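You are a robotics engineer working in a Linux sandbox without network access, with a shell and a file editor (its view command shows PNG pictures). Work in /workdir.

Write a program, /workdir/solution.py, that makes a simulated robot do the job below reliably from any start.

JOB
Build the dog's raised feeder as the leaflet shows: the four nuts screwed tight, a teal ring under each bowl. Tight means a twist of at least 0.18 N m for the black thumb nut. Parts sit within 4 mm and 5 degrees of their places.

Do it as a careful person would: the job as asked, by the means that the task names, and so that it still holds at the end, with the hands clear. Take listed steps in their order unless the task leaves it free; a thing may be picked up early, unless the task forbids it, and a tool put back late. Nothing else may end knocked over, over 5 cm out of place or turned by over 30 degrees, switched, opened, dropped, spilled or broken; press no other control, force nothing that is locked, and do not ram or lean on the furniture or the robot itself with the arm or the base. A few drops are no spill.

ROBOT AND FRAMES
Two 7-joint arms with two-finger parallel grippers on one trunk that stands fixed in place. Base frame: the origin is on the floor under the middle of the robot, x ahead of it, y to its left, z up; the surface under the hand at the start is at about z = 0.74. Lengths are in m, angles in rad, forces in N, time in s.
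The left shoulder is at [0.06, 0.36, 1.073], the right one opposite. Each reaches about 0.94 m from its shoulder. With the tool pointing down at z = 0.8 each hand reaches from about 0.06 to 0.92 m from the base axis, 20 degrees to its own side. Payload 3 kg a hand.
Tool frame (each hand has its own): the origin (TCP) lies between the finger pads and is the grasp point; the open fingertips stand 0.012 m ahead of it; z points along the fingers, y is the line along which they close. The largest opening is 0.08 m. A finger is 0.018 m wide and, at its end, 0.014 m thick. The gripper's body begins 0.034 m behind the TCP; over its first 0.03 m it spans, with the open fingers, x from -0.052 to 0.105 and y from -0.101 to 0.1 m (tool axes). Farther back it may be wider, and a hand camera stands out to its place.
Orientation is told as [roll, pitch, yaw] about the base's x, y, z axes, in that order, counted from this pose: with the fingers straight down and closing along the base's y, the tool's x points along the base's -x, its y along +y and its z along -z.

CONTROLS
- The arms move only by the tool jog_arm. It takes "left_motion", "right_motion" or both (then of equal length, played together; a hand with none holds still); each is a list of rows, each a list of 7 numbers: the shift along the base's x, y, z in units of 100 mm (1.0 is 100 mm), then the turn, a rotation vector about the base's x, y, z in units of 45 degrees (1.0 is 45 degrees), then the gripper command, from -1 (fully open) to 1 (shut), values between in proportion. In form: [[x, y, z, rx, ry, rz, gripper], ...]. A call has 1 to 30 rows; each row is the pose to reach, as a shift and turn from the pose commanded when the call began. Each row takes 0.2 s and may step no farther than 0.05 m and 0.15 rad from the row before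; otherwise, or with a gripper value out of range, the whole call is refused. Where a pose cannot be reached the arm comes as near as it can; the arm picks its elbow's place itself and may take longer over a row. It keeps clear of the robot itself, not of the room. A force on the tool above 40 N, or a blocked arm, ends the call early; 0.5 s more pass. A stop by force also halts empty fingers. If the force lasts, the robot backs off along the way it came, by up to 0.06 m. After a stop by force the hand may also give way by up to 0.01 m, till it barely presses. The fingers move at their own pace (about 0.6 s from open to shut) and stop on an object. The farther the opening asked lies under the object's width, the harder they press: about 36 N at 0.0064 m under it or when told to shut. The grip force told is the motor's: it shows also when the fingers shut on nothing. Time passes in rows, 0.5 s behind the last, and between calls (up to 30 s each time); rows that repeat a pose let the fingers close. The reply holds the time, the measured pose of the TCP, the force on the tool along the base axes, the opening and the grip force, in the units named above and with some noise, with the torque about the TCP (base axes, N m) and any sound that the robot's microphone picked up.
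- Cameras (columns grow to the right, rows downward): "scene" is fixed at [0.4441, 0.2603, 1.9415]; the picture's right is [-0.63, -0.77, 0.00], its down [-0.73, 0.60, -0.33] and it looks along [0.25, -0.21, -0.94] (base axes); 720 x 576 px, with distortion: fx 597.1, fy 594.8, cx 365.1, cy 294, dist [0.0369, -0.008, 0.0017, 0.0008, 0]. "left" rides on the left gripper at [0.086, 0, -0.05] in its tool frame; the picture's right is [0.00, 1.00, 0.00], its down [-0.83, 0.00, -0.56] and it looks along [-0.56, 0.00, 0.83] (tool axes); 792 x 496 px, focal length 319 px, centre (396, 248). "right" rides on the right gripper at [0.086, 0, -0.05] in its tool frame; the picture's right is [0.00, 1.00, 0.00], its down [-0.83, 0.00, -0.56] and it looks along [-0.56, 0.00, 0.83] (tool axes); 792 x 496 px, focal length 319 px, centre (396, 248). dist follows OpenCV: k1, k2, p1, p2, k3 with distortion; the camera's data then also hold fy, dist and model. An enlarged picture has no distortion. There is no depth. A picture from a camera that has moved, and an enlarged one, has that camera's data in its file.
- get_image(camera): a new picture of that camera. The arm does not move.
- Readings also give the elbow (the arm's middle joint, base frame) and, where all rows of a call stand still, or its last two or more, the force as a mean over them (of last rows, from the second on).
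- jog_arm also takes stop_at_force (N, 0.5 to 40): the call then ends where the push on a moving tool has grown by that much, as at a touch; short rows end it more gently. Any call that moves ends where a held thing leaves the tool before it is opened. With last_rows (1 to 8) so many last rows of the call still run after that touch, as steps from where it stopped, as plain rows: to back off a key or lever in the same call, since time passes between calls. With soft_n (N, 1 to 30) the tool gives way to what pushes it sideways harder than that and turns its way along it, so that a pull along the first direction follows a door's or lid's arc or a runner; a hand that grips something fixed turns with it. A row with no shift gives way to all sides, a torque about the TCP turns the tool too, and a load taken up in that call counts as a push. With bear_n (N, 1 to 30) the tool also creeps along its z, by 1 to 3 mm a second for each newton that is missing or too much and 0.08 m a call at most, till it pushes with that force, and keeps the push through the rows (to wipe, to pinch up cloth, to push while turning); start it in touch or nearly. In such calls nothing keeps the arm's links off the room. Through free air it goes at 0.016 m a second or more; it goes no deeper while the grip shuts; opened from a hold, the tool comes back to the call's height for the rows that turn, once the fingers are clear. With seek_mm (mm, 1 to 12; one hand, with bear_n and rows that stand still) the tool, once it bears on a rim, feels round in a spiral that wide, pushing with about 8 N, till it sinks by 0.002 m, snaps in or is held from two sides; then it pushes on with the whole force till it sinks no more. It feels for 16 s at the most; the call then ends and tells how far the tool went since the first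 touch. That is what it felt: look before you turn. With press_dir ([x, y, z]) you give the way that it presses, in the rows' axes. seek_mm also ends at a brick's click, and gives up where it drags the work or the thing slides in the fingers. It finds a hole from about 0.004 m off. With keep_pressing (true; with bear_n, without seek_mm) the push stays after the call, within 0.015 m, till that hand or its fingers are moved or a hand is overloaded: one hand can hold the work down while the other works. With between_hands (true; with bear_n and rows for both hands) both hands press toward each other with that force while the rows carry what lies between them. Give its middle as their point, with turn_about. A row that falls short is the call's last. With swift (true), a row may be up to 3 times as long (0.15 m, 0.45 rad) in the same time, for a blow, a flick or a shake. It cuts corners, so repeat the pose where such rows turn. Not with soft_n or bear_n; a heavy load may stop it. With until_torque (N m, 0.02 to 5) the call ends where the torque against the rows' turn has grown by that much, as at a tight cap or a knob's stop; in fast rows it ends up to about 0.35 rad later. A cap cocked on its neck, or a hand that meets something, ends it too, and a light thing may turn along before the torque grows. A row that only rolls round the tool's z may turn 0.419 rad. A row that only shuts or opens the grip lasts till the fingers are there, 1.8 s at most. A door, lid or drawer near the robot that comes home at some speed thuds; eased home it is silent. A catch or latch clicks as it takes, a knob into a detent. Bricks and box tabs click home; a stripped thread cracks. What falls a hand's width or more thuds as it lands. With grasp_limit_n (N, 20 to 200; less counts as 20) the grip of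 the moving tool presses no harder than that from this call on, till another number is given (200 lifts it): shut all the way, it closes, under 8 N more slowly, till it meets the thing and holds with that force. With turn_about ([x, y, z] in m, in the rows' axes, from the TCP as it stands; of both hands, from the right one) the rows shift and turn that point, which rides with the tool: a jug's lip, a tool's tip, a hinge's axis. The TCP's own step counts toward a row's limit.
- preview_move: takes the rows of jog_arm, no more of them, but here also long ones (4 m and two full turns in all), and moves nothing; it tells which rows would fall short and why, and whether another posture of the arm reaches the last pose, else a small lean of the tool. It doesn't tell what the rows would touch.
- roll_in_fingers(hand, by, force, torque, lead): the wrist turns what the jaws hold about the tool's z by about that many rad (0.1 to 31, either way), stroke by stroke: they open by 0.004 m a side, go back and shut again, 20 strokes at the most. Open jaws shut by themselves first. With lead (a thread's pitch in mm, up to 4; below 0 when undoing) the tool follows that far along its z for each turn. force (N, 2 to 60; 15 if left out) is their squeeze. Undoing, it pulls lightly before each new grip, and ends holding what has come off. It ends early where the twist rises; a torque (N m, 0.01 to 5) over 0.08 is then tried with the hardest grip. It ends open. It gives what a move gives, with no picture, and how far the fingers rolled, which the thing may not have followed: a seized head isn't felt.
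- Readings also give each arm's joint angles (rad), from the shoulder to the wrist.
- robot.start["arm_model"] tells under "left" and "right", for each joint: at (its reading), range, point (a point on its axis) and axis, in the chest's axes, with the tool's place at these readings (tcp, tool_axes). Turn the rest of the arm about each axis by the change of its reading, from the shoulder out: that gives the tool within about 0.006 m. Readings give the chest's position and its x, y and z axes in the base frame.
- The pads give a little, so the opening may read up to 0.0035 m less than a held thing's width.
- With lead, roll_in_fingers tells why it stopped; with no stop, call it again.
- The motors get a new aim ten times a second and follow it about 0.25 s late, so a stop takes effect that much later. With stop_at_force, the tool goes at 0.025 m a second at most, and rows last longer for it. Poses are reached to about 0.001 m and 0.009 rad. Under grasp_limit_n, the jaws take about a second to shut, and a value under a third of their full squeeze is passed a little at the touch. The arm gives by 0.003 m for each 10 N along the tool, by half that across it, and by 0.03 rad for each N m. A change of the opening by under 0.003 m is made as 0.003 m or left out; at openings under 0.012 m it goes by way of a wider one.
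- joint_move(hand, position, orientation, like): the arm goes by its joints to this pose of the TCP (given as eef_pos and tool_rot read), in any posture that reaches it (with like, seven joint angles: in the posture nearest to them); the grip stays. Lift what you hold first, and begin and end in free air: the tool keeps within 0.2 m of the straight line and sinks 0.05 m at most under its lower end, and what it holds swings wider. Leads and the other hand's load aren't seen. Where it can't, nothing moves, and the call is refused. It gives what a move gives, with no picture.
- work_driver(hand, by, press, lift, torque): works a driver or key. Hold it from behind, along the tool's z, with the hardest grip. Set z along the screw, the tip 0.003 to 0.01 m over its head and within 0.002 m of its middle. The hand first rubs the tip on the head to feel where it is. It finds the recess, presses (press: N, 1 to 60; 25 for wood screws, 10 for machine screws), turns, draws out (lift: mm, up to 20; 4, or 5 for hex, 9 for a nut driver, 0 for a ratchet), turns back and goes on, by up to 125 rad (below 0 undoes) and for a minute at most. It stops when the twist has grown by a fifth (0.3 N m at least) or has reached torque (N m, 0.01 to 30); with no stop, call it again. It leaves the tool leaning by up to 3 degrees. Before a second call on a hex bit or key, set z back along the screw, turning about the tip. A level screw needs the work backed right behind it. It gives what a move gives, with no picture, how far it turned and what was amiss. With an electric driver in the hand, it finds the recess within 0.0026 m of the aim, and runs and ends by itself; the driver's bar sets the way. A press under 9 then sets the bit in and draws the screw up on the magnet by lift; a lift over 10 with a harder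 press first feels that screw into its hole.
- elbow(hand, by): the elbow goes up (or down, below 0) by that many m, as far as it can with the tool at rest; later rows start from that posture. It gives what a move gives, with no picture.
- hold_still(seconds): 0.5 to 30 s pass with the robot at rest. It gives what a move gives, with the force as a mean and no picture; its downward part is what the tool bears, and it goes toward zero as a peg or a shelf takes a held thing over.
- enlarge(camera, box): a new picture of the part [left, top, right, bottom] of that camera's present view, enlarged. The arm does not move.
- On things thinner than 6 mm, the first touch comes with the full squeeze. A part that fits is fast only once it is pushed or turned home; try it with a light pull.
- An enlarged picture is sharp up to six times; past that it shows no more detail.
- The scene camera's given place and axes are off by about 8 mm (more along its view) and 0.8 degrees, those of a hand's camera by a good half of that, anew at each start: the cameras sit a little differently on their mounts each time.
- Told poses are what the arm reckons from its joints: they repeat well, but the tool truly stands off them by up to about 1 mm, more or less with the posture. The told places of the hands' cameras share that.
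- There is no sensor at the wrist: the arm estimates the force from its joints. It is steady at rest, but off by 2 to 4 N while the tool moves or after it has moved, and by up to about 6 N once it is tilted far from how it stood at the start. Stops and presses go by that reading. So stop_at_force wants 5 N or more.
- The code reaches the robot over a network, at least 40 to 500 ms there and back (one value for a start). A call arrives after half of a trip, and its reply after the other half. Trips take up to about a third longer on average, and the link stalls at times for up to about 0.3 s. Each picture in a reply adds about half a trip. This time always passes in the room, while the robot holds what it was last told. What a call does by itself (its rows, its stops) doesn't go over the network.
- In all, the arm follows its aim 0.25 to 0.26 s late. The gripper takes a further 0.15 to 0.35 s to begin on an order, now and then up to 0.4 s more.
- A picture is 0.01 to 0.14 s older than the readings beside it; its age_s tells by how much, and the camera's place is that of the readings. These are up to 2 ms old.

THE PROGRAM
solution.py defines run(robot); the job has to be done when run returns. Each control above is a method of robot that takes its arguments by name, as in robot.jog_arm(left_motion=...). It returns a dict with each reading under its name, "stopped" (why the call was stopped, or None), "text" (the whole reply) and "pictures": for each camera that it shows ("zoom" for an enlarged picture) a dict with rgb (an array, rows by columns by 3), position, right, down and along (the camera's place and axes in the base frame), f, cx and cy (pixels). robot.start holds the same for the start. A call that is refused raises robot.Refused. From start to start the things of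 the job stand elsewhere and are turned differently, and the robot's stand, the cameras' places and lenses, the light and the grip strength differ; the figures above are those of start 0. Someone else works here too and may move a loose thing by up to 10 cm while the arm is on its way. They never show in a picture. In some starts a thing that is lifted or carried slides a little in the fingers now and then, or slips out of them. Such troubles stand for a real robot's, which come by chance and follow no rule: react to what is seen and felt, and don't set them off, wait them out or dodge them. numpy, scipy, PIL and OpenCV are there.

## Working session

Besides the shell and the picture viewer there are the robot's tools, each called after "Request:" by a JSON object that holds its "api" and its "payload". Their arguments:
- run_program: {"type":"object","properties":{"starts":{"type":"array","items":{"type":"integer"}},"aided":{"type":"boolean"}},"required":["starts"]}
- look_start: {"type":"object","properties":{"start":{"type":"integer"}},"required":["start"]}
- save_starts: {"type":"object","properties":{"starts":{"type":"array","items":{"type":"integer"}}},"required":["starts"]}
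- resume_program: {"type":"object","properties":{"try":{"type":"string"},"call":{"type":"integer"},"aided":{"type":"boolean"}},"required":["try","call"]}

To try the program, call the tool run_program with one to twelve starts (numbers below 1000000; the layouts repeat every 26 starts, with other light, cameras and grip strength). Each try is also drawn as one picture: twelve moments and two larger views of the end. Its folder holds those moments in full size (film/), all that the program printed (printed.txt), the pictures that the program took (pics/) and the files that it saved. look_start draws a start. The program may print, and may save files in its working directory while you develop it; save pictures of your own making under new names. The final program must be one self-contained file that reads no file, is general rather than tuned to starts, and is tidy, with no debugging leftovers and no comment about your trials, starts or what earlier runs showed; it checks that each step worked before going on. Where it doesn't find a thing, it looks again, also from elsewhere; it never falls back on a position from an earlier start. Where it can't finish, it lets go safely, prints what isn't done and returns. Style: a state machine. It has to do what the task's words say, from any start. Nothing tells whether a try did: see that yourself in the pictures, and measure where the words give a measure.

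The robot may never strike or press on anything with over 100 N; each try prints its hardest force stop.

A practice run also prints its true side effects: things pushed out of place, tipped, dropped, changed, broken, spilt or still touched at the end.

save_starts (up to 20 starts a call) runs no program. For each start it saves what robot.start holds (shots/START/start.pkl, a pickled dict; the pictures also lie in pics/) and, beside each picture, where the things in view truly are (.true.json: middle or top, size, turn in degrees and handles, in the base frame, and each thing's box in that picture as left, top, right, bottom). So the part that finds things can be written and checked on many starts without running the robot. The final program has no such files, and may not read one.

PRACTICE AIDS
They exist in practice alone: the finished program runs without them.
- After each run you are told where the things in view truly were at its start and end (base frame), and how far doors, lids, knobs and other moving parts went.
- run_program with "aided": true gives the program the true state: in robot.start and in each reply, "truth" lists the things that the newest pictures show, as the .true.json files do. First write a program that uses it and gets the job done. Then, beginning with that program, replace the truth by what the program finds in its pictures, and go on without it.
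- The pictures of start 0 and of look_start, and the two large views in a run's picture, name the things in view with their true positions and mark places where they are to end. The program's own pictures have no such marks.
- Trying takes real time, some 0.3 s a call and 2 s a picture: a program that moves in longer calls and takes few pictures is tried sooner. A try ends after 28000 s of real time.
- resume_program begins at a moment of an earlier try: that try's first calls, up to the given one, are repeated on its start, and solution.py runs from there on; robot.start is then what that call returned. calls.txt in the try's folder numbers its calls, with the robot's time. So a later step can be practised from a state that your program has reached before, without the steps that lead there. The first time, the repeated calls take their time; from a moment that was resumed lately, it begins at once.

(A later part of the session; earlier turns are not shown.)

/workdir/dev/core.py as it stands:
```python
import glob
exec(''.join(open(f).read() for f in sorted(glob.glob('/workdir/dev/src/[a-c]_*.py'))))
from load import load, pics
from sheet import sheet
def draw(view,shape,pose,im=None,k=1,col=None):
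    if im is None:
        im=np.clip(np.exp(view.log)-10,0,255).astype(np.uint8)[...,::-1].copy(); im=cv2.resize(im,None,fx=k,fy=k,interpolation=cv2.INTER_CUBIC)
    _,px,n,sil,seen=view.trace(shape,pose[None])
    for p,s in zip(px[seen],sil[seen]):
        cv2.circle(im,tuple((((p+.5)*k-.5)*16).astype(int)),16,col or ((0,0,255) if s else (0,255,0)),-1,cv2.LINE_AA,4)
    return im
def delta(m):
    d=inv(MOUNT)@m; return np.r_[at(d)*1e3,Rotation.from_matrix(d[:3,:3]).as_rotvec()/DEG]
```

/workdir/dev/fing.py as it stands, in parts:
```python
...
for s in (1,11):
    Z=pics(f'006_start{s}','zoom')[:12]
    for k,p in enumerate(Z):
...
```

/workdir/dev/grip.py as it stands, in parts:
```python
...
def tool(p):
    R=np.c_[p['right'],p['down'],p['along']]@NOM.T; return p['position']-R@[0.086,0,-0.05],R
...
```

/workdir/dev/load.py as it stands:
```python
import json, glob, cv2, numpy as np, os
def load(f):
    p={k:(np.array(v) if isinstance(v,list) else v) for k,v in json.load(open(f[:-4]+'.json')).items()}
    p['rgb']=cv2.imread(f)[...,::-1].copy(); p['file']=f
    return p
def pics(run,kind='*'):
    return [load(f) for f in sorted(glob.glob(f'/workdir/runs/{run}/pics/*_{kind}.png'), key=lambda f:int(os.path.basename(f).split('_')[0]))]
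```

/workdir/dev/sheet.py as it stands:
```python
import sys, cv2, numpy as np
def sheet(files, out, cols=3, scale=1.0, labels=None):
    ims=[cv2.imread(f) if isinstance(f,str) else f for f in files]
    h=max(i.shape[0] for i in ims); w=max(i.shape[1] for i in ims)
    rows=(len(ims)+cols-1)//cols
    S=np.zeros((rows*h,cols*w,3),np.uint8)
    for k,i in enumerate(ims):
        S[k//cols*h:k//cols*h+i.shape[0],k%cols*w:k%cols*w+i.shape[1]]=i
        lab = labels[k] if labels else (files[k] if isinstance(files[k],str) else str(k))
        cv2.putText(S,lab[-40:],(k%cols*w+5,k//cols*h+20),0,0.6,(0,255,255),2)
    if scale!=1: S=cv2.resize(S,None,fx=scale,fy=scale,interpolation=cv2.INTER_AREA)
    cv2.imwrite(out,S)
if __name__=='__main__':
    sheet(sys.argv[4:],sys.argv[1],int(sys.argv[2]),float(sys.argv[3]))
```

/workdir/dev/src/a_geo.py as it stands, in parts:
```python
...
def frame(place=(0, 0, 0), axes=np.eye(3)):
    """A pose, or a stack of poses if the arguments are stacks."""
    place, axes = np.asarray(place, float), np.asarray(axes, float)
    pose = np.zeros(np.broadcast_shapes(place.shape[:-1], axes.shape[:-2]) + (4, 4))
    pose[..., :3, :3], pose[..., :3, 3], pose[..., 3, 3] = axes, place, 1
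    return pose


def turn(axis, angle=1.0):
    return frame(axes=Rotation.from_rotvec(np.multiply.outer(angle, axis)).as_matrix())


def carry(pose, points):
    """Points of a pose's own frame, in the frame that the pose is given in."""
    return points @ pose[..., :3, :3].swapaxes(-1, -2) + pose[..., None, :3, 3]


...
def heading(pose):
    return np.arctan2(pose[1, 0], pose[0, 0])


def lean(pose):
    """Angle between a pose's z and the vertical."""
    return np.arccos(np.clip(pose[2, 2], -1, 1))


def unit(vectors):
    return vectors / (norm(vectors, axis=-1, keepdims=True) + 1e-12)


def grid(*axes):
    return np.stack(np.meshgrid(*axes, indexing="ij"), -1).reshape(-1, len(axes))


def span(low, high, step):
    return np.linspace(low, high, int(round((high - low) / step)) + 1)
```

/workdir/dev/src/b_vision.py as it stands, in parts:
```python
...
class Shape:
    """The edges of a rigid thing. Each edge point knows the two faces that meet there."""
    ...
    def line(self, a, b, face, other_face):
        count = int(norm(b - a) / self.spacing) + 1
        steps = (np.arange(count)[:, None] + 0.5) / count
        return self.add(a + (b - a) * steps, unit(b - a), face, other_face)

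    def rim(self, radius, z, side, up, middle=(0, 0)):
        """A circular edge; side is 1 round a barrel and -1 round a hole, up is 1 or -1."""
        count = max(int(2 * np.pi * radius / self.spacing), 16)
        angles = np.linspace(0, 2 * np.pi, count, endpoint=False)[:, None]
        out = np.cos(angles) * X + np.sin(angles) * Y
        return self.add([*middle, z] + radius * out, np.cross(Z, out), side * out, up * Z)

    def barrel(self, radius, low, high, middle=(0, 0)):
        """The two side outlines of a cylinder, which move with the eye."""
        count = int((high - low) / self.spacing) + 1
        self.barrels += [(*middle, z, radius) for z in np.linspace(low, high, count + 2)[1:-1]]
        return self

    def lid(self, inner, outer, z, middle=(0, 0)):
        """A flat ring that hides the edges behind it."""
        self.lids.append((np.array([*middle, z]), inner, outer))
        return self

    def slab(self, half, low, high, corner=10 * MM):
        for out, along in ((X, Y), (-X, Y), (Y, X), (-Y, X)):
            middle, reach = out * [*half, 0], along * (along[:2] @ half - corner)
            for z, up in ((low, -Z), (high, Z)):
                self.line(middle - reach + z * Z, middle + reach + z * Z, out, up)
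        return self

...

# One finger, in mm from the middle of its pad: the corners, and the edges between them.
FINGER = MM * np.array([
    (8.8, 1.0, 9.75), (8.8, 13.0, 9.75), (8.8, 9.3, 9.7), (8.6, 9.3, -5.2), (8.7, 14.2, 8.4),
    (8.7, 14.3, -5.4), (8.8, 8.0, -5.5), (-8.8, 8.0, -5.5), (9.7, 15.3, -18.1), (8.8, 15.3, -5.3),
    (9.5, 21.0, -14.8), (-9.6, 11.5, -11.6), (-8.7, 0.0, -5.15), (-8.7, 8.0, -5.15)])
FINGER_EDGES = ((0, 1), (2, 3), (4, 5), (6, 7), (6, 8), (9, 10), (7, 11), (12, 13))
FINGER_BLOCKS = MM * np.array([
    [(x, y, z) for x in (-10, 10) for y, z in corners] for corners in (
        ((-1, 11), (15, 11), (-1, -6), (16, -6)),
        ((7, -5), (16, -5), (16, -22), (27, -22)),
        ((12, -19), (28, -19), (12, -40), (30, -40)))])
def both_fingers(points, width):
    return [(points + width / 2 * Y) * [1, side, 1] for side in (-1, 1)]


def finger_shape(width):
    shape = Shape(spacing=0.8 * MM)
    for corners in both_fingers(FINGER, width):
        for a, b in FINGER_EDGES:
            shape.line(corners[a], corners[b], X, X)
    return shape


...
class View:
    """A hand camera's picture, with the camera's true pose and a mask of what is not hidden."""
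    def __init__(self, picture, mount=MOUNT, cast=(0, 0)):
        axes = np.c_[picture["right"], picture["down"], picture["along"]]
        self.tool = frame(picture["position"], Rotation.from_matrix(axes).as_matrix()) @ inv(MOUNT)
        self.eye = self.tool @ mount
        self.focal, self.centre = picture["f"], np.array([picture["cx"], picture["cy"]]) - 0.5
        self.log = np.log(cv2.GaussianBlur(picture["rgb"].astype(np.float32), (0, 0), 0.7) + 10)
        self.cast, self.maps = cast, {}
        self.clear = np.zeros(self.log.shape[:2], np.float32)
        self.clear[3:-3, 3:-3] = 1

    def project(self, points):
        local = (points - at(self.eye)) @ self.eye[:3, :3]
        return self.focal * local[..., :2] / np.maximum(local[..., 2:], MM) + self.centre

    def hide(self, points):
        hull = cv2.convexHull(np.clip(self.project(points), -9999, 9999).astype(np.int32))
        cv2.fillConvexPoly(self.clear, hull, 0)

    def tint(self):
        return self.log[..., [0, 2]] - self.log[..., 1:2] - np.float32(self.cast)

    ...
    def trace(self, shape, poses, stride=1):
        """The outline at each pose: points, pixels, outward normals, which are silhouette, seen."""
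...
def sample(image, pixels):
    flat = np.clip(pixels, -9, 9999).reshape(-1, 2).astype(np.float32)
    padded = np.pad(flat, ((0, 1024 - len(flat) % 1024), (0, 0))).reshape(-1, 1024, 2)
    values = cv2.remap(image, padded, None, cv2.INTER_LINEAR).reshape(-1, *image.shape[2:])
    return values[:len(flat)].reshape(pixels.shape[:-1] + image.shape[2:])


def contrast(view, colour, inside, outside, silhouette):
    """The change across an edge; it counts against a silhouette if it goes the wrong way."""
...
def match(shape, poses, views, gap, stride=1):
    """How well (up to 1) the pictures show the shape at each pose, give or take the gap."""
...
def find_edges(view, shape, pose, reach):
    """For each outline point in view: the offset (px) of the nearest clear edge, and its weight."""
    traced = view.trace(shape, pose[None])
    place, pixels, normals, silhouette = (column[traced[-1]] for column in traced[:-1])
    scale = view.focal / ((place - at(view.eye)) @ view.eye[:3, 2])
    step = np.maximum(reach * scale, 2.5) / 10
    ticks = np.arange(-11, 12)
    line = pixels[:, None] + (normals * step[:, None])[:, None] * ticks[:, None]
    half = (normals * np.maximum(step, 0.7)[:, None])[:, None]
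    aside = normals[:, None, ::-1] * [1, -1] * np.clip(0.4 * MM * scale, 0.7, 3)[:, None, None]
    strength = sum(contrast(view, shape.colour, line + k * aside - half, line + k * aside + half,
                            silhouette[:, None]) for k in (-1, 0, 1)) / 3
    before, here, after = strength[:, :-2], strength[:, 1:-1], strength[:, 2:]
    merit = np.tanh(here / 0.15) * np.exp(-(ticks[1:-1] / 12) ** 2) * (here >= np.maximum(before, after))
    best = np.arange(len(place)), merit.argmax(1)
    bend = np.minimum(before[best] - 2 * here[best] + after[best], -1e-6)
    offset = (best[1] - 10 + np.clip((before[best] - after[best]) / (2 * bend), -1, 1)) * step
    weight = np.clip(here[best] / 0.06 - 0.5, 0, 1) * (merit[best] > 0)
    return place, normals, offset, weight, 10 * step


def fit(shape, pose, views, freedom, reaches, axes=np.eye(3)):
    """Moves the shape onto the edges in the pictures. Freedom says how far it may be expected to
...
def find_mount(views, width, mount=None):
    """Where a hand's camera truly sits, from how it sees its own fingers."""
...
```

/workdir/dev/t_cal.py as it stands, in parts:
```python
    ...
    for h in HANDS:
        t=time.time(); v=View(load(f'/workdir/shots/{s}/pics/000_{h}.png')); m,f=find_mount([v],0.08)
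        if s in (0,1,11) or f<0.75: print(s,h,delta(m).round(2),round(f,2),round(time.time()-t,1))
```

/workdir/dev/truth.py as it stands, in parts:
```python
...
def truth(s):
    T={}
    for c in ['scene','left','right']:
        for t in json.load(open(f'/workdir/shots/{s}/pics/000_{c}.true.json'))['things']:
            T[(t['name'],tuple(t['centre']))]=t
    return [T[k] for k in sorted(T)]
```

```bash
cd /workdir/dev; cat > t_fing.py <<'E'
from core import *
import core, pickle
from scipy.optimize import least_squares
BA={(1,'left'):[-1.26,0.33,8.72,-0.082,0.278,-0.28],(1,'right'):[7.46,1.92,-10.05,0.161,0.012,-0.353],
    (11,'left'):[-2.33,-0.54,-6.42,0.087,-0.09,0.02],(11,'right'):[4.06,0.22,2.53,-0.163,-0.167,-0.041]}
cams={}
for s in (1,11):
    Z_=pics(f'006_start{s}','zoom')[:12]
    for j,h in enumerate(HANDS):
        cams[s,h]=dict(m=find_mount([View(load(f'/workdir/shots/{s}/pics/000_{h}.png'))],0.08)[0],v=[(View(p),(0.08,0.0501,0.02)[k//2]) for k,p in enumerate(Z_[6*j:6*j+6])])
for s in (31,37,40,46):
    Z_=pics(f'011_start{s}','zoom')
    for j,h in enumerate(HANDS):
        full=pics(f'011_start{s}',h)
        cams[s,h]=dict(m=find_mount([View(full[0])],0.08)[0],v=[(View(p),0.08) for p in Z_[2*j:2*j+2]+full[1:2]])
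keys=list(cams); x=np.array([delta(cams[k]['m']) for k in keys]); x0=x.copy()
E_=np.array(FINGER_EDGES); L0=FINGER[E_]/MM
def mount(d): return MOUNT@frame(d[:3]*MM)@turn(d[3:]*DEG)
t=np.linspace(0.1,0.9,12)[:,None]
def pts(L,w):
    P=(L[:,:1]+(L[:,1:]-L[:,:1])*t).reshape(-1,3)*MM; return np.concatenate(both_fingers(P,w))
def tans(L):
    T=np.repeat(unit(L[:,1]-L[:,0]),len(t),0); return np.r_[T,T*[1,-1,1]]
L=L0.copy()
for reach in (0.8,0.6,0.4,0.25,0.25):
    obs=[]
    for i,k in enumerate(keys):
        for v,w in cams[k]['v']:
            v.eye=v.tool@mount(x[i]); sh=Shape().add(pts(L,w),tans(L),X,X)
            tr=v.trace(sh,v.tool[None]); idx=np.flatnonzero(tr[-1][0])
            place,n,off,wt,width=find_edges(v,sh,v.tool,reach*MM)
            obs.append((i,v,w,idx,v.project(place)+n*off[:,None],n,wt))
    def res(p,full=False):
        xs=p[:x.size].reshape(x.shape); Ls=p[x.size:].reshape(L.shape); r=[]; ms=[mount(d) for d in xs]
        for i,v,w,idx,q,n,wt in obs:
            v.eye=ms[i]; e=((v.project(pts(Ls,w)[idx])-q)*n).sum(1)*wt
            r.append(np.c_[e,idx,wt] if full else e)
        if full: return np.concatenate(r)
        pri=[(xs[keys.index(k)]-BA[k])/[.3,.3,.5,.1,.1,.1] for k in BA]
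        return np.r_[np.concatenate(r),np.ravel(pri)*1.0,(Ls-L0).ravel()*0.5,(xs[:,3:]/0.25).ravel()*0.5]
    p=least_squares(res,np.r_[x.ravel(),L.ravel()],loss='cauchy',f_scale=max(reach*2,0.6),max_nfev=8).x
    x=p[:x.size].reshape(x.shape); L=p[x.size:].reshape(L.shape)
r=res(p,True); r=r[r[:,2]>0.9]
for j in range(len(L)):
    print(np.round(L[j],2).tolist(),*['%5.2f/%4.2f/%d'%(np.median(e),np.median(abs(e)),len(e)) for s in (0,1) for e in [r[(r[:,1]//12==j+s*len(L)),0]]])
for i,k in enumerate(keys): print(k,x[i].round(2),'vs full',(x[i]-x0[i]).round(2),'vs BA' if k in BA else '',(x[i]-BA[k]).round(2) if k in BA else '')
pickle.dump((keys,x,L),open('fing2.pkl','wb'))
E
time python3 t_fing.py
```

```text
[[8.46, 1.0, 10.1], [8.87, 12.99, 10.12]] -0.03/0.39/106 -0.02/0.30/125
[[8.62, 9.48, 9.25], [8.71, 9.44, -6.12]] -0.04/0.23/279  0.07/0.25/281
[[8.9, 14.23, 9.42], [8.91, 14.58, 9.15]]  0.26/0.40/285 -0.01/0.36/267
[[9.49, 8.01, -5.69], [-6.89, 8.03, -5.7]] -0.14/0.29/336  0.01/0.30/336
[[9.19, 8.33, -5.75], [10.2, 15.65, -18.79]]  0.03/0.40/224  0.14/0.45/185
[[9.01, 16.1, -5.3], [10.07, 21.52, -14.98]]  0.14/0.64/265  0.01/0.64/223
[[-8.75, 7.44, -5.46], [-9.37, 11.52, -11.97]] -0.14/0.54/313 -0.05/0.43/202
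[[-8.93, -0.01, -5.11], [-9.09, 8.0, -5.24]] -0.01/0.15/334  0.09/0.17/336
(1, 'left') [-1.11  0.13  8.11 -0.08  0.17 -0.21] vs full [-0.12 -0.22 -0.18 -0.08  0.04 -0.03] vs BA [ 0.15 -0.2  -0.61 -0.   -0.11  0.07]
(1, 'right') [ 7.18  1.95 -9.9   0.18  0.06 -0.28] vs full [ 0.08 -0.22 -0.23 -0.08 -0.02  0.03] vs BA [-0.28  0.03  0.15  0.02  0.05  0.07]
(11, 'left') [-2.08 -0.51 -6.09  0.08 -0.13  0.14] vs full [ 0.55 -0.31 -0.08 -0.13 -0.22  0.13] vs BA [ 0.25  0.03  0.33 -0.01 -0.04  0.12]
(11, 'right') [ 4.21  0.77  2.46 -0.17 -0.13 -0.03] vs full [ 0.02 -0.36 -0.07 -0.19 -0.01  0.  ] vs BA [ 0.15  0.55 -0.07 -0.01  0.04  0.01]
(31, 'left') [-0.47 -0.95 -6.65  0.3  -0.07  0.33] vs full [ 0.68 -0.32 -0.15 -0.13 -0.27  0.14]  
(31, 'right') [ 4.24 -4.14  0.1   0.52  0.12 -0.04] vs full [ 0.24  0.13 -0.29  0.12 -0.1   0.11]  
(37, 'left') [ 0.46  3.28 -3.9  -0.21 -0.42 -0.15] vs full [ 0.18 -0.49  0.01 -0.28 -0.1   0.03]  
(37, 'right') [ 2.19 -0.47 -9.91  0.19  0.26  0.32] vs full [-0.53 -0.18 -0.2  -0.02  0.24 -0.06]  
(40, 'left') [ 2.05 -2.9  -0.65 -0.36  0.77 -0.16] vs full [-1.5  -0.83  0.19 -0.44  0.6  -0.37]  
(40, 'right') [ 3.23  2.41  4.44  0.1  -0.03 -0.51] vs full [-0.35 -0.23 -0.24 -0.07  0.15 -0.09]  
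(46, 'left') [ 1.58 -1.88  0.94 -0.12 -0.01 -0.02] vs full [ 0.11 -0.2  -0.23 -0.07 -0.04  0.02]  
(46, 'right') [-0.52  0.02 -0.59 -0.1   0.02 -0.13] vs full [-0.05 -0.16 -0.19 -0.03  0.03  0.03]  
real	0m13.277s
user	0m17.304s
sys	0m0.684s
```

```bash
cd /workdir/dev; python3 - <<'E'
s=open('t_fing.py').read()
s=s.replace("(Ls-L0).ravel()*0.5,","(Ls-L0).ravel()*2,((Ls-L0)*unit(L0[:,1]-L0[:,0])[:,None]).sum(-1).ravel()*100,")
s+='''
out=[]
for k in ((40,'left'),(31,'right')):
    for v,w in cams[k]['v'][:2]:
        v.eye=v.tool@mount(x[keys.index(k)]); out.append(draw(v,Shape().add(pts(L,w),tans(L),X,X),v.tool))
sheet(out,'s1.png',2,0.9)
'''
open('t_fing.py','w').write(s)
E
python3 t_fing.py
```

```text
[[8.78, 1.0, 9.89], [8.82, 13.0, 10.17]]  0.12/0.42/105 -0.03/0.28/123
[[8.61, 9.49, 9.7], [8.7, 9.43, -5.2]] -0.10/0.29/282  0.06/0.28/281
[[8.89, 14.23, 8.4], [8.81, 14.39, -5.4]]  0.18/0.33/286 -0.01/0.37/267
[[8.8, 8.01, -5.68], [-8.8, 8.03, -5.7]] -0.14/0.30/336  0.05/0.28/336
[[7.23, 58.41, 56.17], [9.68, 15.26, -18.12]] -0.21/0.51/65  0.05/0.59/46
[[8.95, 15.45, -5.2], [9.8, 21.0, -14.78]]  0.19/0.52/261  0.02/0.71/226
[[-5.71, 52.9, 27.3], [-9.86, 18.19, -10.44]]  0.11/1.04/51  0.27/0.70/41
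[[-8.82, 0.0, -5.16], [-8.97, 8.0, -5.29]] -0.03/0.15/333  0.06/0.16/336
(1, 'left') [-1.19  0.08  8.08 -0.1   0.2  -0.22] vs full [-0.19 -0.27 -0.21 -0.1   0.07 -0.05] vs BA [ 0.07 -0.25 -0.64 -0.02 -0.08  0.06]
(1, 'right') [ 7.12  1.92 -9.88  0.17  0.09 -0.3 ] vs full [ 0.02 -0.25 -0.2  -0.09  0.01  0.02] vs BA [-0.34  0.    0.17  0.01  0.08  0.05]
(11, 'left') [-2.12 -0.54 -6.08  0.07 -0.12  0.13] vs full [ 0.52 -0.34 -0.07 -0.14 -0.21  0.12] vs BA [ 0.21  0.    0.34 -0.02 -0.03  0.11]
(11, 'right') [ 4.24  0.86  2.42 -0.11 -0.14 -0.02] vs full [ 0.05 -0.27 -0.1  -0.13 -0.02  0.01] vs BA [ 0.18  0.64 -0.11  0.05  0.02  0.02]
(31, 'left') [-0.57 -0.85 -6.71  0.37 -0.03  0.31] vs full [ 0.57 -0.22 -0.21 -0.07 -0.23  0.12]  
(31, 'right') [ 4.48 -3.91 -0.04  0.67  0.03  0.  ] vs full [ 0.48  0.35 -0.43  0.27 -0.19  0.15]  
(37, 'left') [ 0.61  3.41 -3.96 -0.13 -0.48 -0.12] vs full [ 0.33 -0.36 -0.04 -0.2  -0.16  0.06]  
(37, 'right') [  1.52  -0.06 -10.05   0.41   0.52   0.19] vs full [-1.21  0.23 -0.33  0.2   0.5  -0.19]  
(40, 'left') [ 2.11 -2.82 -0.7  -0.3   0.75 -0.14] vs full [-1.44 -0.75  0.13 -0.39  0.58 -0.35]  
(40, 'right') [ 2.91  2.74  4.28  0.32  0.11 -0.58] vs full [-0.67  0.1  -0.4   0.15  0.29 -0.16]  
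(46, 'left') [ 1.12 -1.91  0.93 -0.13  0.18 -0.12] vs full [-0.35 -0.24 -0.24 -0.08  0.14 -0.08]  
(46, 'right') [-1.06  0.08 -0.57 -0.07  0.25 -0.26] vs full [-0.59 -0.1  -0.17  0.    0.26 -0.1 ]  
```

View /workdir/dev/s1.png

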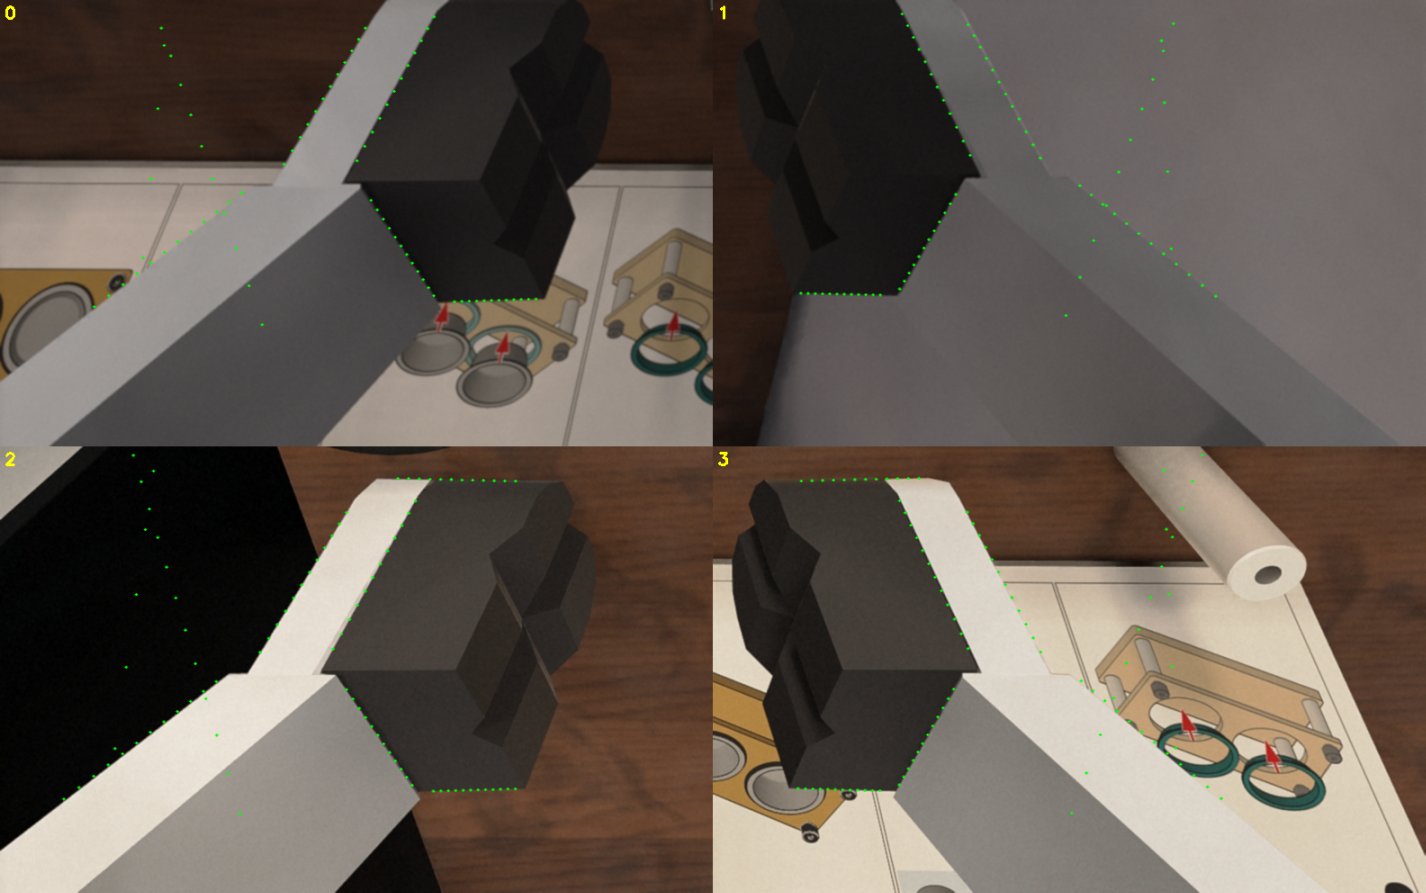

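```bash
cd /workdir/dev; python3 - <<'E'
s=open('src/b_vision.py').read()
s=s.replace('''        self.log = np.log(cv2.GaussianBlur(picture["rgb"].astype(np.float32), (0, 0), 0.7) + 10)
''','''        self.rgb = cv2.GaussianBlur(picture["rgb"].astype(np.float32), (0, 0), 0.7) + 10
        self.log = np.log(self.rgb)
''')
a=s.index('    strength = sum(contrast('); b=s.index('    weight = np.clip(here[best]')
s=s[:a]+'''    pairs = [(line + k * aside - half, line + k * aside + half) for k in (-1, 0, 1)]
    strength = np.mean([contrast(view, shape.colour, *pair, silhouette[:, None]) for pair in pairs], 0)
    slope = norm(sum(sample(view.rgb, a) - sample(view.rgb, b) for a, b in pairs), axis=-1)
    before, here, after = slope[:, :-2], slope[:, 1:-1], slope[:, 2:]
    merit = np.tanh(strength[:, 1:-1] / 0.15) * (here >= np.maximum(before, after))
    best = np.arange(len(place)), (merit * np.exp(-(ticks[1:-1] / 12) ** 2)).argmax(1)
    bend = np.minimum(before[best] - 2 * here[best] + after[best], -1e-6)
    offset = (best[1] - 10 + np.clip((before[best] - after[best]) / (2 * bend), -1, 1)) * step
    weight = np.clip(2.5 * merit[best] - 0.5, 0, 1)
'''+s[s.index('    return place, normals, offset, weight'):]
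open('src/b_vision.py','w').write(s)
s=open('t_fing.py').read()
s=s.replace("r.append(np.c_[e,idx,wt] if full else e)","r.append(np.c_[e,idx,wt] if full else np.sign(e)*c*np.sqrt(np.log1p((e/c)**2)))").replace("loss='cauchy',f_scale=max(reach*2,0.6),","").replace("    obs=[]","    obs=[]; c=max(reach*2,0.6)")
s=s.replace("L0=FINGER[E_]/MM","L0=FINGER[E_]/MM; L0[4:7,1]=L0[4:7,0]+(L0[4:7,1]-L0[4:7,0])*np.array([1.4,1.5,2.2])[:,None]")
s=s[:s.index('out=[]')]
open('t_fing.py','w').write(s)
E
python3 t_fing.py
```

```text
[[8.82, 1.0, 10.03], [8.91, 13.0, 10.21]]  0.07/0.31/105 -0.09/0.28/121
[[8.71, 9.48, 9.7], [8.68, 9.46, -5.2]]  0.03/0.21/282  0.01/0.23/281
[[8.91, 14.17, 8.4], [8.77, 14.39, -5.4]]  0.11/0.26/283 -0.05/0.29/262
[[8.8, 8.01, -5.54], [-8.8, 8.02, -5.59]] -0.07/0.24/336  0.07/0.22/336
[[8.57, 8.12, -5.45], [10.01, 18.49, -22.99]] -0.03/0.33/191  0.00/0.48/171
[[9.02, 15.49, -5.17], [9.75, 24.06, -19.43]] -0.01/0.45/252 -0.14/0.75/203
[[-8.69, 7.73, -5.67], [-10.55, 15.98, -18.76]] -0.05/0.38/264 -0.00/0.49/163
[[-8.75, -0.0, -5.04], [-8.91, 8.0, -5.18]] -0.00/0.12/331  0.04/0.13/337
(1, 'left') [-1.12  0.04  8.22 -0.08  0.18 -0.2 ] vs full [-0.22 -0.29 -0.13 -0.08  0.09 -0.06] vs BA [ 0.14 -0.29 -0.5   0.   -0.1   0.08]
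(1, 'right') [ 7.2   1.8  -9.69  0.15  0.05 -0.28] vs full [-0.02 -0.25 -0.16 -0.04  0.01  0.  ] vs BA [-0.26 -0.12  0.36 -0.01  0.03  0.07]
(11, 'left') [-2.07 -0.61 -5.97  0.08 -0.13  0.15] vs full [ 0.46 -0.25 -0.18 -0.02 -0.18  0.1 ] vs BA [ 0.26 -0.07  0.45 -0.   -0.04  0.13]
(11, 'right') [ 4.19  0.68  2.6  -0.17 -0.12 -0.04] vs full [-0.03 -0.42 -0.03 -0.16  0.01 -0.  ] vs BA [ 0.13  0.46  0.07 -0.01  0.04  0.01]
(31, 'left') [-0.65 -1.05 -6.51  0.3   0.01  0.3 ] vs full [ 0.38 -0.46 -0.04 -0.17 -0.15  0.07]  
(31, 'right') [ 4.46 -4.13  0.17  0.59  0.03  0.  ] vs full [ 0.37 -0.02 -0.22  0.09 -0.15  0.13]  
(37, 'left') [ 0.68  3.3  -3.79 -0.14 -0.51 -0.1 ] vs full [ 0.28 -0.41 -0.03 -0.16 -0.12  0.05]  
(37, 'right') [ 1.85 -0.38 -9.86  0.3   0.39  0.25] vs full [-0.5  -0.25 -0.19 -0.01  0.21 -0.05]  
(40, 'left') [ 3.1  -2.83 -0.51 -0.28  0.34  0.1 ] vs full [-0.39 -0.61 -0.02 -0.21  0.16 -0.09]  
(40, 'right') [ 3.25  2.66  4.43  0.32 -0.04 -0.5 ] vs full [-0.14 -0.1  -0.22  0.06  0.07 -0.02]  
(46, 'left') [ 1.74 -2.21  1.22 -0.28 -0.07  0.02] vs full [ 0.29 -0.5  -0.01 -0.22 -0.11  0.05]  
(46, 'right') [-0.84 -0.08 -0.41 -0.11  0.15 -0.2 ] vs full [-0.35 -0.36 -0.06 -0.11  0.15 -0.04]  
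```

```bash
cd /workdir/dev; python3 - <<'E'
s=open('src/b_vision.py').read()
a=s.index('# One finger, in mm'); b=s.index('FINGER_BLOCKS =')
s=s[:a]+'''# One finger, from the middle of its pad: the edges that its camera sees, and the room it takes.
FINGER_EDGES = MM * np.array([
    [(8.82, 1.0, 10.03), (8.91, 13.0, 10.21)], [(8.71, 9.48, 9.7), (8.68, 9.46, -5.2)],
    [(8.91, 14.17, 8.4), (8.77, 14.39, -5.4)], [(8.8, 8.01, -5.54), (-8.8, 8.02, -5.59)],
    [(8.57, 8.12, -5.45), (10.01, 18.49, -22.99)], [(9.02, 15.49, -5.17), (9.75, 24.06, -19.43)],
    [(-8.69, 7.73, -5.67), (-10.55, 15.98, -18.76)], [(-8.75, 0.0, -5.04), (-8.91, 8.0, -5.18)]])
'''+s[b:]
s=s.replace('''    for corners in both_fingers(FINGER, width):
        for a, b in FINGER_EDGES:
            shape.line(corners[a], corners[b], X, X)
''','''    for a, b in np.concatenate(both_fingers(FINGER_EDGES, width)):
        shape.line(a, b, X, X)
''')
open('src/b_vision.py','w').write(s)
E
cat > src/c_parts.py <<'E'


# ---------------------------------------------------------------- the parts

TABLE, BOARD = 0.740, 0.748
BASE_TOP, LEG_TOP, PLATE_TOP, ROD_TIP = 0.761, 0.831, 0.841, 0.859
RODS = [(-0.07, 0.16), (0.07, 0.16), (-0.07, -0.16), (0.07, -0.16)]
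HOLES = [(0, 0.078), (0, -0.078)]
HALF = np.array([0.09, 0.18])


def tube(shape, outer, inner, low, high):
    for z, up in ((low, -1), (high, 1)):
        shape.rim(outer, z, 1, up).lid(inner, outer, z)
    return shape.barrel(outer, low, high)


def leg_shape():
    shape = tube(Shape("white", spacing=2 * MM), 14 * MM, 0, -35 * MM, 35 * MM)
    return shape.rim(4.5 * MM, 35 * MM, 0, 1).rim(4.5 * MM, -35 * MM, 0, -1)


def nut_shape():
    shape = Shape("black", spacing=1.5 * MM)
    tube(shape, 13.8 * MM, 0, -4.5 * MM, 9 * MM)
    tube(shape, 10 * MM, 0, -10 * MM, -4.5 * MM)
    return shape.rim(4 * MM, 10 * MM, 0, 1).rim(4 * MM, -10 * MM, 0, -1)


def ring_shape():
    shape = Shape("teal", [0.063 * way for way in (X, Y, -X, -Y)], 6 * MM)
    tube(shape, 70 * MM, 59 * MM, 4.5 * MM, 7.5 * MM)
    shape.rim(62.5 * MM, -7.5 * MM, 1, -1).lid(59 * MM, 62.5 * MM, -7.5 * MM)
    return shape.rim(59 * MM, 7.5 * MM, -1, 1).rim(59 * MM, -7.5 * MM, -1, -1)


def bowl_shape():
    shape = Shape(None, [0.062 * way + 0.0245 * Z for way in (X, Y, -X, -Y)], 5 * MM)
    return shape.rim(68 * MM, 24.5 * MM, 1, 1).rim(56 * MM, 24.5 * MM, -1, 1)


def base_shape():
    shape = Shape("bamboo", [(x, 0.8 * y, 0) for x, y in RODS] + [(0, 0.08, 0), (0, -0.08, 0)], 5 * MM)
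    return shape.slab(HALF, -18 * MM, 0)


def plate_shape():
    shape = Shape("bamboo", [(x, 0.85 * y, 0) for x, y in RODS] + [(0, 0, 0)], 5 * MM)
    shape.slab(HALF, -10 * MM, 0)
    for hole in HOLES:
        shape.rim(63.7 * MM, 0, -1, 1, hole).rim(63.7 * MM, -10 * MM, -1, -1, hole)
        shape.lid(63.7 * MM, 0.2, 0, hole) if False else shape.lid(63.7 * MM, 90 * MM, 0, hole)
    for rod in RODS:
        shape.rim(4.6 * MM, 0, 0, 1, rod)
    return shape
E
python3 - <<'E'
s=open('/workdir/dev/src/b_vision.py').read()
s=s.replace('''        """A circular edge; side is 1 round a barrel and -1 round a hole, up is 1 or -1."""''','''        """A circular edge; side is 1 round a barrel, -1 round an opening, 0 round a dark hole."""''')
s=s.replace("np.cross(Z, out), side * out, up * Z)","np.cross(Z, out), side * out if side else up * Z, up * Z)")
open('/workdir/dev/src/b_vision.py','w').write(s)
E
cat >> core.py <<'E'
import pickle, functools
def cast_of(v):
    P=np.concatenate(both_fingers(MM*grid([9],span(11.5,13,0.5),span(-4,7,1)),0.08)); return np.median(sample(v.tint(),v.project(carry(v.tool,P))),0)
@functools.cache
def calib(run,h,first=0):
    v=View(pics(run,h)[0]); m,_=find_mount([v],0.08)
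    zs=[View(p) for p in pics(run,'zoom')] if run.startswith('011') else []
    if zs:
        zs=zs[:2] if h=='left' else zs[2:4]
        for z in zs: z.tool=v.tool
        m,f=find_mount(zs+[v],0.08,m)
    v.eye=v.tool@m
    return m,cast_of(v)
def view(p,run,h,w=0.08):
    v=View(p,*calib(run,h))
    for blk in np.concatenate(both_fingers(FINGER_BLOCKS,w)): v.hide(carry(v.tool,blk))
    return v
def show(pose): return '%s yaw %.2f lean %.2f'%(np.round(at(pose)*1e3,1),heading(pose)/DEG,lean(pose)/DEG)
E
cat > t_shape.py <<'E'
from core import *
run='011_start37'; T=pickle.load(open(f'../runs/{run}/truth.pkl','rb'))
L=[view(p,run,'left') for p in pics(run,'left')]; R=[view(p,run,'right') for p in pics(run,'right')]
print(calib(run,'left')[1],calib(run,'right')[1])
free=[3*MM]*3+[2*DEG]*3; rs=MM*np.array([3,2,1.2,0.8,0.8])
out=[]
def go(name,sh,pose,vs,k=1):
    for v in vs:
        q,f=fit(sh,pose,[v],free,rs); print(name,show(q),round(f,2),match(sh,q[None],[v],1.5*MM).round(2))
    return draw(v,sh,q,k=k),v,q
im,v,q=go('base',base_shape(),frame((0.765,0.085,0.761)),[L[i] for i in (0,1,2,3,4,5,8,6)]); out.append(im)
im,v,q=go('plate',plate_shape(),frame((0.763,0.483,0.772))@turn(Z,np.pi/2),[L[i] for i in (1,2,5,7)]); out.append(im)
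im,v,q=go('ring',ring_shape(),frame((0.667,-0.197,0.7555)),[R[i] for i in (0,1,2,3,4)]); 
im,v,q=go('bowl',bowl_shape(),frame((0.843,-0.18,0.7725)),[R[i] for i in (0,1,2,4)]); out.append(draw(v,ring_shape(),frame((0.667,-0.197,0.7555)),im))
def crop(im,v,q,k):
    c=(v.project(at(q))*k).astype(int); return cv2.getRectSubPix(im,(396,496),tuple(map(float,c)))
a=crop(*go('leg',leg_shape(),frame((0.799,0.345,0.783)),[L[i] for i in (1,2,5)],3),3)
b=crop(*go('nut',nut_shape(),frame((0.586,0.251,0.75)),[L[i] for i in (1,2,3,4)],5),5)
out.append(np.hstack([a,b]))
sheet(out,'s1.png',2,1.0)
E
python3 t_shape.py
```

```text
[ 0.02057433 -0.01050353] [ 0.02916637 -0.00394783]
base [765.8  84.  760.4] yaw -0.16 lean 0.49 0.92 [0.78]
base [766.1  83.6 759.7] yaw 0.33 lean 0.48 0.83 [0.77]
base [765.9  83.6 760.6] yaw 0.04 lean 0.71 0.93 [0.78]
base [766.7  83.8 760.6] yaw 0.12 lean 0.24 0.89 [0.79]
base [766.1  84.2 760.5] yaw -0.26 lean 0.33 0.89 [0.86]
base [764.8  84.2 761.3] yaw 0.13 lean 0.31 0.97 [0.93]
base [765.3  84.1 760.3] yaw -0.14 lean 1.06 0.9 [0.8]
base [765.5  84.3 760.8] yaw 0.03 lean 0.23 0.88 [0.84]
plate [763.5 482.3 771.8] yaw 89.99 lean 0.30 0.96 [0.91]
plate [763.4 481.8 770.8] yaw 90.00 lean 0.32 0.98 [0.9]
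plate [763.7 482.7 771.4] yaw 89.99 lean 0.22 0.98 [0.93]
plate [763.8 482.8 771.9] yaw 90.00 lean 0.09 0.98 [0.94]
ring [ 666.3 -198.   753.9] yaw 0.00 lean 0.38 0.94 [0.86]
ring [ 666.1 -198.7  753.7] yaw -0.00 lean 0.86 0.95 [0.85]
ring [ 665.6 -196.5  753. ] yaw 0.00 lean 0.52 0.94 [0.86]
ring [ 666.9 -195.2  752.4] yaw 0.00 lean 0.45 0.84 [0.84]
ring [ 665.5 -199.   754.3] yaw -0.00 lean 0.27 0.82 [0.93]
bowl [ 843.5 -180.3  769.7] yaw 0.00 lean 0.34 0.97 [0.92]
bowl [ 843.3 -181.   769.4] yaw -0.00 lean 0.40 0.92 [0.85]
bowl [ 841.9 -180.2  770.6] yaw 0.00 lean 0.40 0.94 [0.87]
bowl [ 842.5 -180.9  769.5] yaw -0.00 lean 0.41 0.8 [0.92]
leg [799.3 344.3 783.5] yaw 0.00 lean 0.39 0.91 [0.83]
leg [799.1 343.6 782.8] yaw -0.00 lean 0.45 0.91 [0.92]
leg [799.9 344.5 782.2] yaw -0.00 lean 0.20 0.88 [0.96]
nut [586.3 251.  751. ] yaw -0.00 lean 1.42 0.69 [0.61]
nut [586.9 250.9 750.4] yaw 0.00 lean 1.10 0.83 [0.73]
nut [584.7 251.6 752.4] yaw 0.00 lean 1.18 0.83 [0.78]
nut [584.6 251.2 753.5] yaw -0.01 lean 1.98 0.95 [0.81]
```

View /workdir/dev/s1.png

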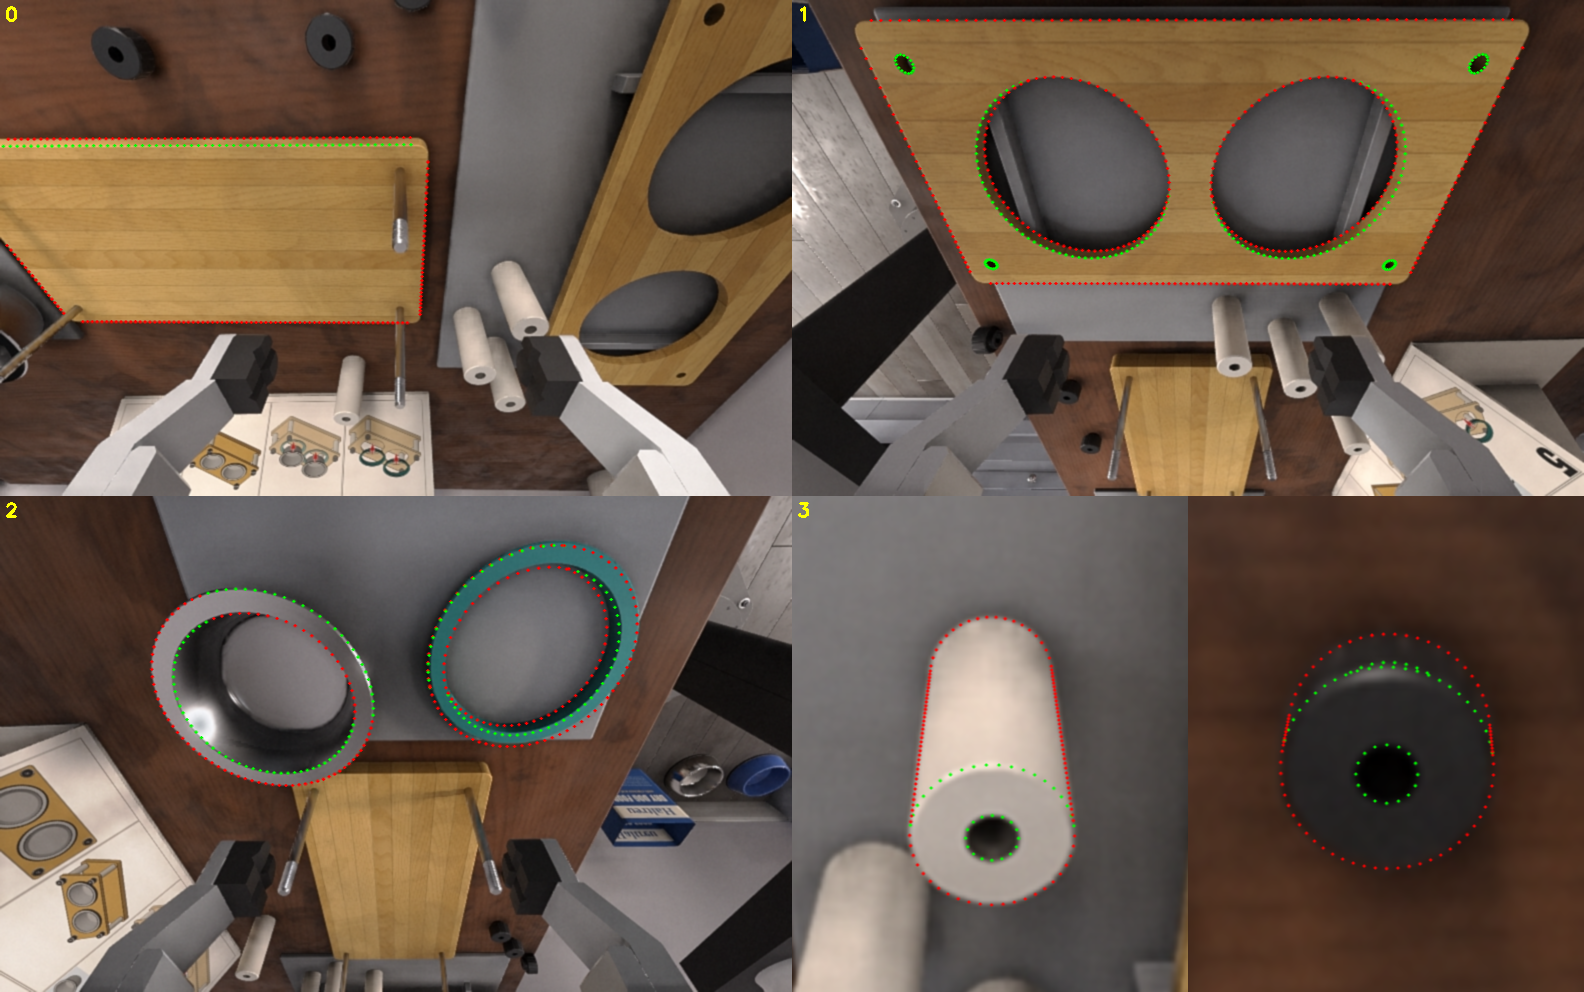

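```bash
cd /workdir/dev; cat > t_dims.py <<'E'
from core import *
from scipy.optimize import least_squares
def nut(r,lo,hi,rc,rt,zt,rh,zb):
    s=Shape("black",spacing=1.5*MM)
    s.rim(r,lo,1,-1).lid(0,r,lo).barrel(r,lo,hi).rim(rt,zt,1,1).lid(0,rt,zt).rim(rc,zb,1,-1).barrel(rc,zb,lo)
    return s.rim(rh,zt,0,1)
def leg(r,h,rh):
    s=tube(Shape("white"),r,0,-h,h); return s.rim(rh,h,0,1).rim(rh,-h,0,-1)
def ring(ro,ri,rs,zt,zf,zb):
    s=Shape("teal",spacing=6*MM); tube(s,ro,ri,zf,zt); s.rim(rs,zb,1,-1).lid(ri,rs,zb); return s.rim(ri,zt,-1,1).rim(ri,zb,-1,-1)
def bowl(ro,ri,z): return Shape(None,spacing=5*MM).rim(ro,z,1,1).rim(ri,z,-1,1)
def base(hx,hy,lo,hi): return Shape('bamboo',spacing=5*MM).slab(np.array([hx,hy]),lo,hi)
def plate(hx,hy,lo,hi,r,hyy,rs):
    s=Shape('bamboo',spacing=5*MM).slab(np.array([hx,hy]),lo,hi)
    for hole in ((0,hyy),(0,-hyy)): s.rim(r,hi,-1,1,hole).rim(r,lo,-1,-1,hole).lid(r,0.09,hi,hole)
    for rod in RODS: s.rim(rs,hi,0,1,rod)
    return s
def solve(name,build,d0,obs,last=0.7):
    "obs: list of (pose, views, sigma)"
    d=np.array(d0,float); tw=np.zeros((len(obs),6))
    P=lambda i,t: frame(at(obs[i][0])+t[:3]*MM,turn(t[3:]*DEG)[:3,:3]@obs[i][0][:3,:3])
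    for reach in (2.5,1.5,1,last,last):
        sh=build(*d*MM); data=[]
        for i,(pose,vs,sg) in enumerate(obs):
            for v in vs:
                seen=v.trace(sh,P(i,tw[i])[None])[-1][0]
                if seen.sum()<10: continue
                pl,n,off,w,wd=find_edges(v,sh,P(i,tw[i]),reach*MM); data.append((i,v,seen,v.project(pl),n,off,w,wd))
        J=[];r=[];W=[];WD=[]
        shs=[build(*(d+1e-4*e)*MM) for e in np.eye(len(d))]
        for i,v,seen,px,n,off,w,wd in data:
            j=np.zeros((len(off),len(d)+tw.size))
            for k,s2 in enumerate(shs): j[:,k]=((v.trace(s2,P(i,tw[i])[None])[1][0][seen]-px)*n).sum(1)/1e-4
            for k in range(6): j[:,len(d)+6*i+k]=((v.trace(sh,P(i,tw[i]+1e-4*np.eye(6)[k])[None])[1][0][seen]-px)*n).sum(1)/1e-4
            J.append(j);r.append(off);W.append(w);WD.append(wd)
        J,r,W,WD=map(np.concatenate,(J,r,W,WD)); pr=np.r_[np.ones(len(d))/2,1/np.concatenate([o[2] for o in obs])]**2; x0=np.r_[d-d0,tw.ravel()]; dx=0*x0
        for it in range(6):
            t=W/((0.25*WD)**2+(r-J@dx)**2)/4; H=J.T@(J*t[:,None])+np.diag(pr); dx=np.linalg.solve(H,J.T@(t*r)-pr*x0)
        d+=dx[:len(d)]; tw+=dx[len(d):].reshape(tw.shape)
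    print(name,dict(zip(build.__code__.co_varnames,d.round(2).tolist())),'sd',np.sqrt(np.diag(np.linalg.inv(H)))[:len(d)].round(2),'mean off',tw.mean(0).round(2),'mad px',np.median(abs(r-J@dx)).round(2))
O={k:[] for k in ('black thumb nut','white leg','teal ring','small steel bowl','feeder base','feeder top')}
for s in (31,37,40,46):
    run=f'011_start{s}'; T=pickle.load(open(f'../runs/{run}/truth.pkl','rb'))
    V=[view(p,run,h) for h in HANDS for p in pics(run,h)]; done=[]
    for t in T.values():
        if t['name'] in O and t['tilt']<1:
            c=np.array(t['centre']); pose=frame(c)
            if any(norm(c-d)<0.004 for d in done): continue
            done.append(c)
            if t['name']=='feeder base': pose=frame([c[0],c[1],0.76])
            if t['name']=='feeder top': pose=frame(c)@turn(Z,(t['yaw']+90)*DEG)
            for v in V:
                if norm(at(v.eye)-c)<(0.27 if 'nut' in t['name'] or 'leg' in t['name'] else 0.45): O[t['name']].append((pose,[v],[.8,.8,.4,.2,.2,.2]))
print({k:len(v) for k,v in O.items()})
solve('leg',leg,[14,35,4.5],O['white leg'])
solve('ring',ring,[70,59,62.5,7.5,4.5,-7.5],O['teal ring'])
solve('bowl',bowl,[68,56,24.5],O['small steel bowl'])
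solve('base',base,[90,180,-15,0.5],O['feeder base'])
solve('plate',plate,[90,180,-5,5,63.7,78,4.6],O['feeder top'])
solve('nut',nut,[13.9,-4.5,9,10,13.2,10,4,-10],O['black thumb nut'])
H=[]
for p in pics('008_start1','zoom')[::6]+pics('008_start1','zoom')[1:2]+pics('008_start1','zoom')[7:8]:
    v=View(p,*calib('008_start1','left')) ; H.append((frame(at(v.tool)-[0,0,0.0045]),[v],[1,.3,.5,.3,1,1]))
solve('nut in hand',nut,[13.9,-4.5,9,10,13.2,10,4,-10],H+O['black thumb nut'],0.4)
E
sed -i 's/v=View(pics(run,h)\[0\]); m,_/v=View(pics(run if run[:3]>"010" else "005_start"+run.split("start")[1],h)[0]); m,_/' core.py; time python3 t_dims.py
```

```text
{'black thumb nut': 29, 'white leg': 17, 'teal ring': 31, 'small steel bowl': 17, 'feeder base': 33, 'feeder top': 25}
leg {'r': 14.09, 'h': 34.31, 'rh': 4.51} sd [0.03 0.11 0.06] mean off [ 0.15  0.17  0.01 -0.02  0.01  0.  ] mad px 0.15
ring {'ro': 69.89, 'ri': 58.96, 'rs': 61.64, 'zt': 7.04, 'zf': 5.88, 'zb': -7.31} sd [0.06 0.05 0.21 0.2  0.3  0.23] mean off [ 0.16  0.05  0.    0.01 -0.03  0.  ] mad px 0.23
bowl {'ro': 67.22, 'ri': 56.0, 'z': 23.79} sd [0.08 0.07 0.22] mean off [ 0.14  0.19 -0.   -0.02 -0.03 -0.  ] mad px 0.24Traceback (most recent call last):
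  File "/workdir/dev/t_dims.py", line 58, in <module>
    solve('base',base,[90,180,-15,0.5],O['feeder base'])
    ~~~~~^^^^^^^^^^^^^^^^^^^^^^^^^^^^^^^^^^^^^^^^^^^^^^^
  File "/workdir/dev/t_dims.py", line 33, in solve
    for k,s2 in enumerate(shs): j[:,k]=((v.trace(s2,P(i,tw[i])[None])[1][0][seen]-px)*n).sum(1)/1e-4
                                         ~~~~~~~~~~~~~~~~~~~~~~~~~~~~~~~~~~^^^^^^
IndexError: boolean index did not match indexed array along axis 0; size of axis is 408 but size of corresponding boolean axis is 404

real	0m12.063s
user	0m12.465s
sys	0m1.119s
```

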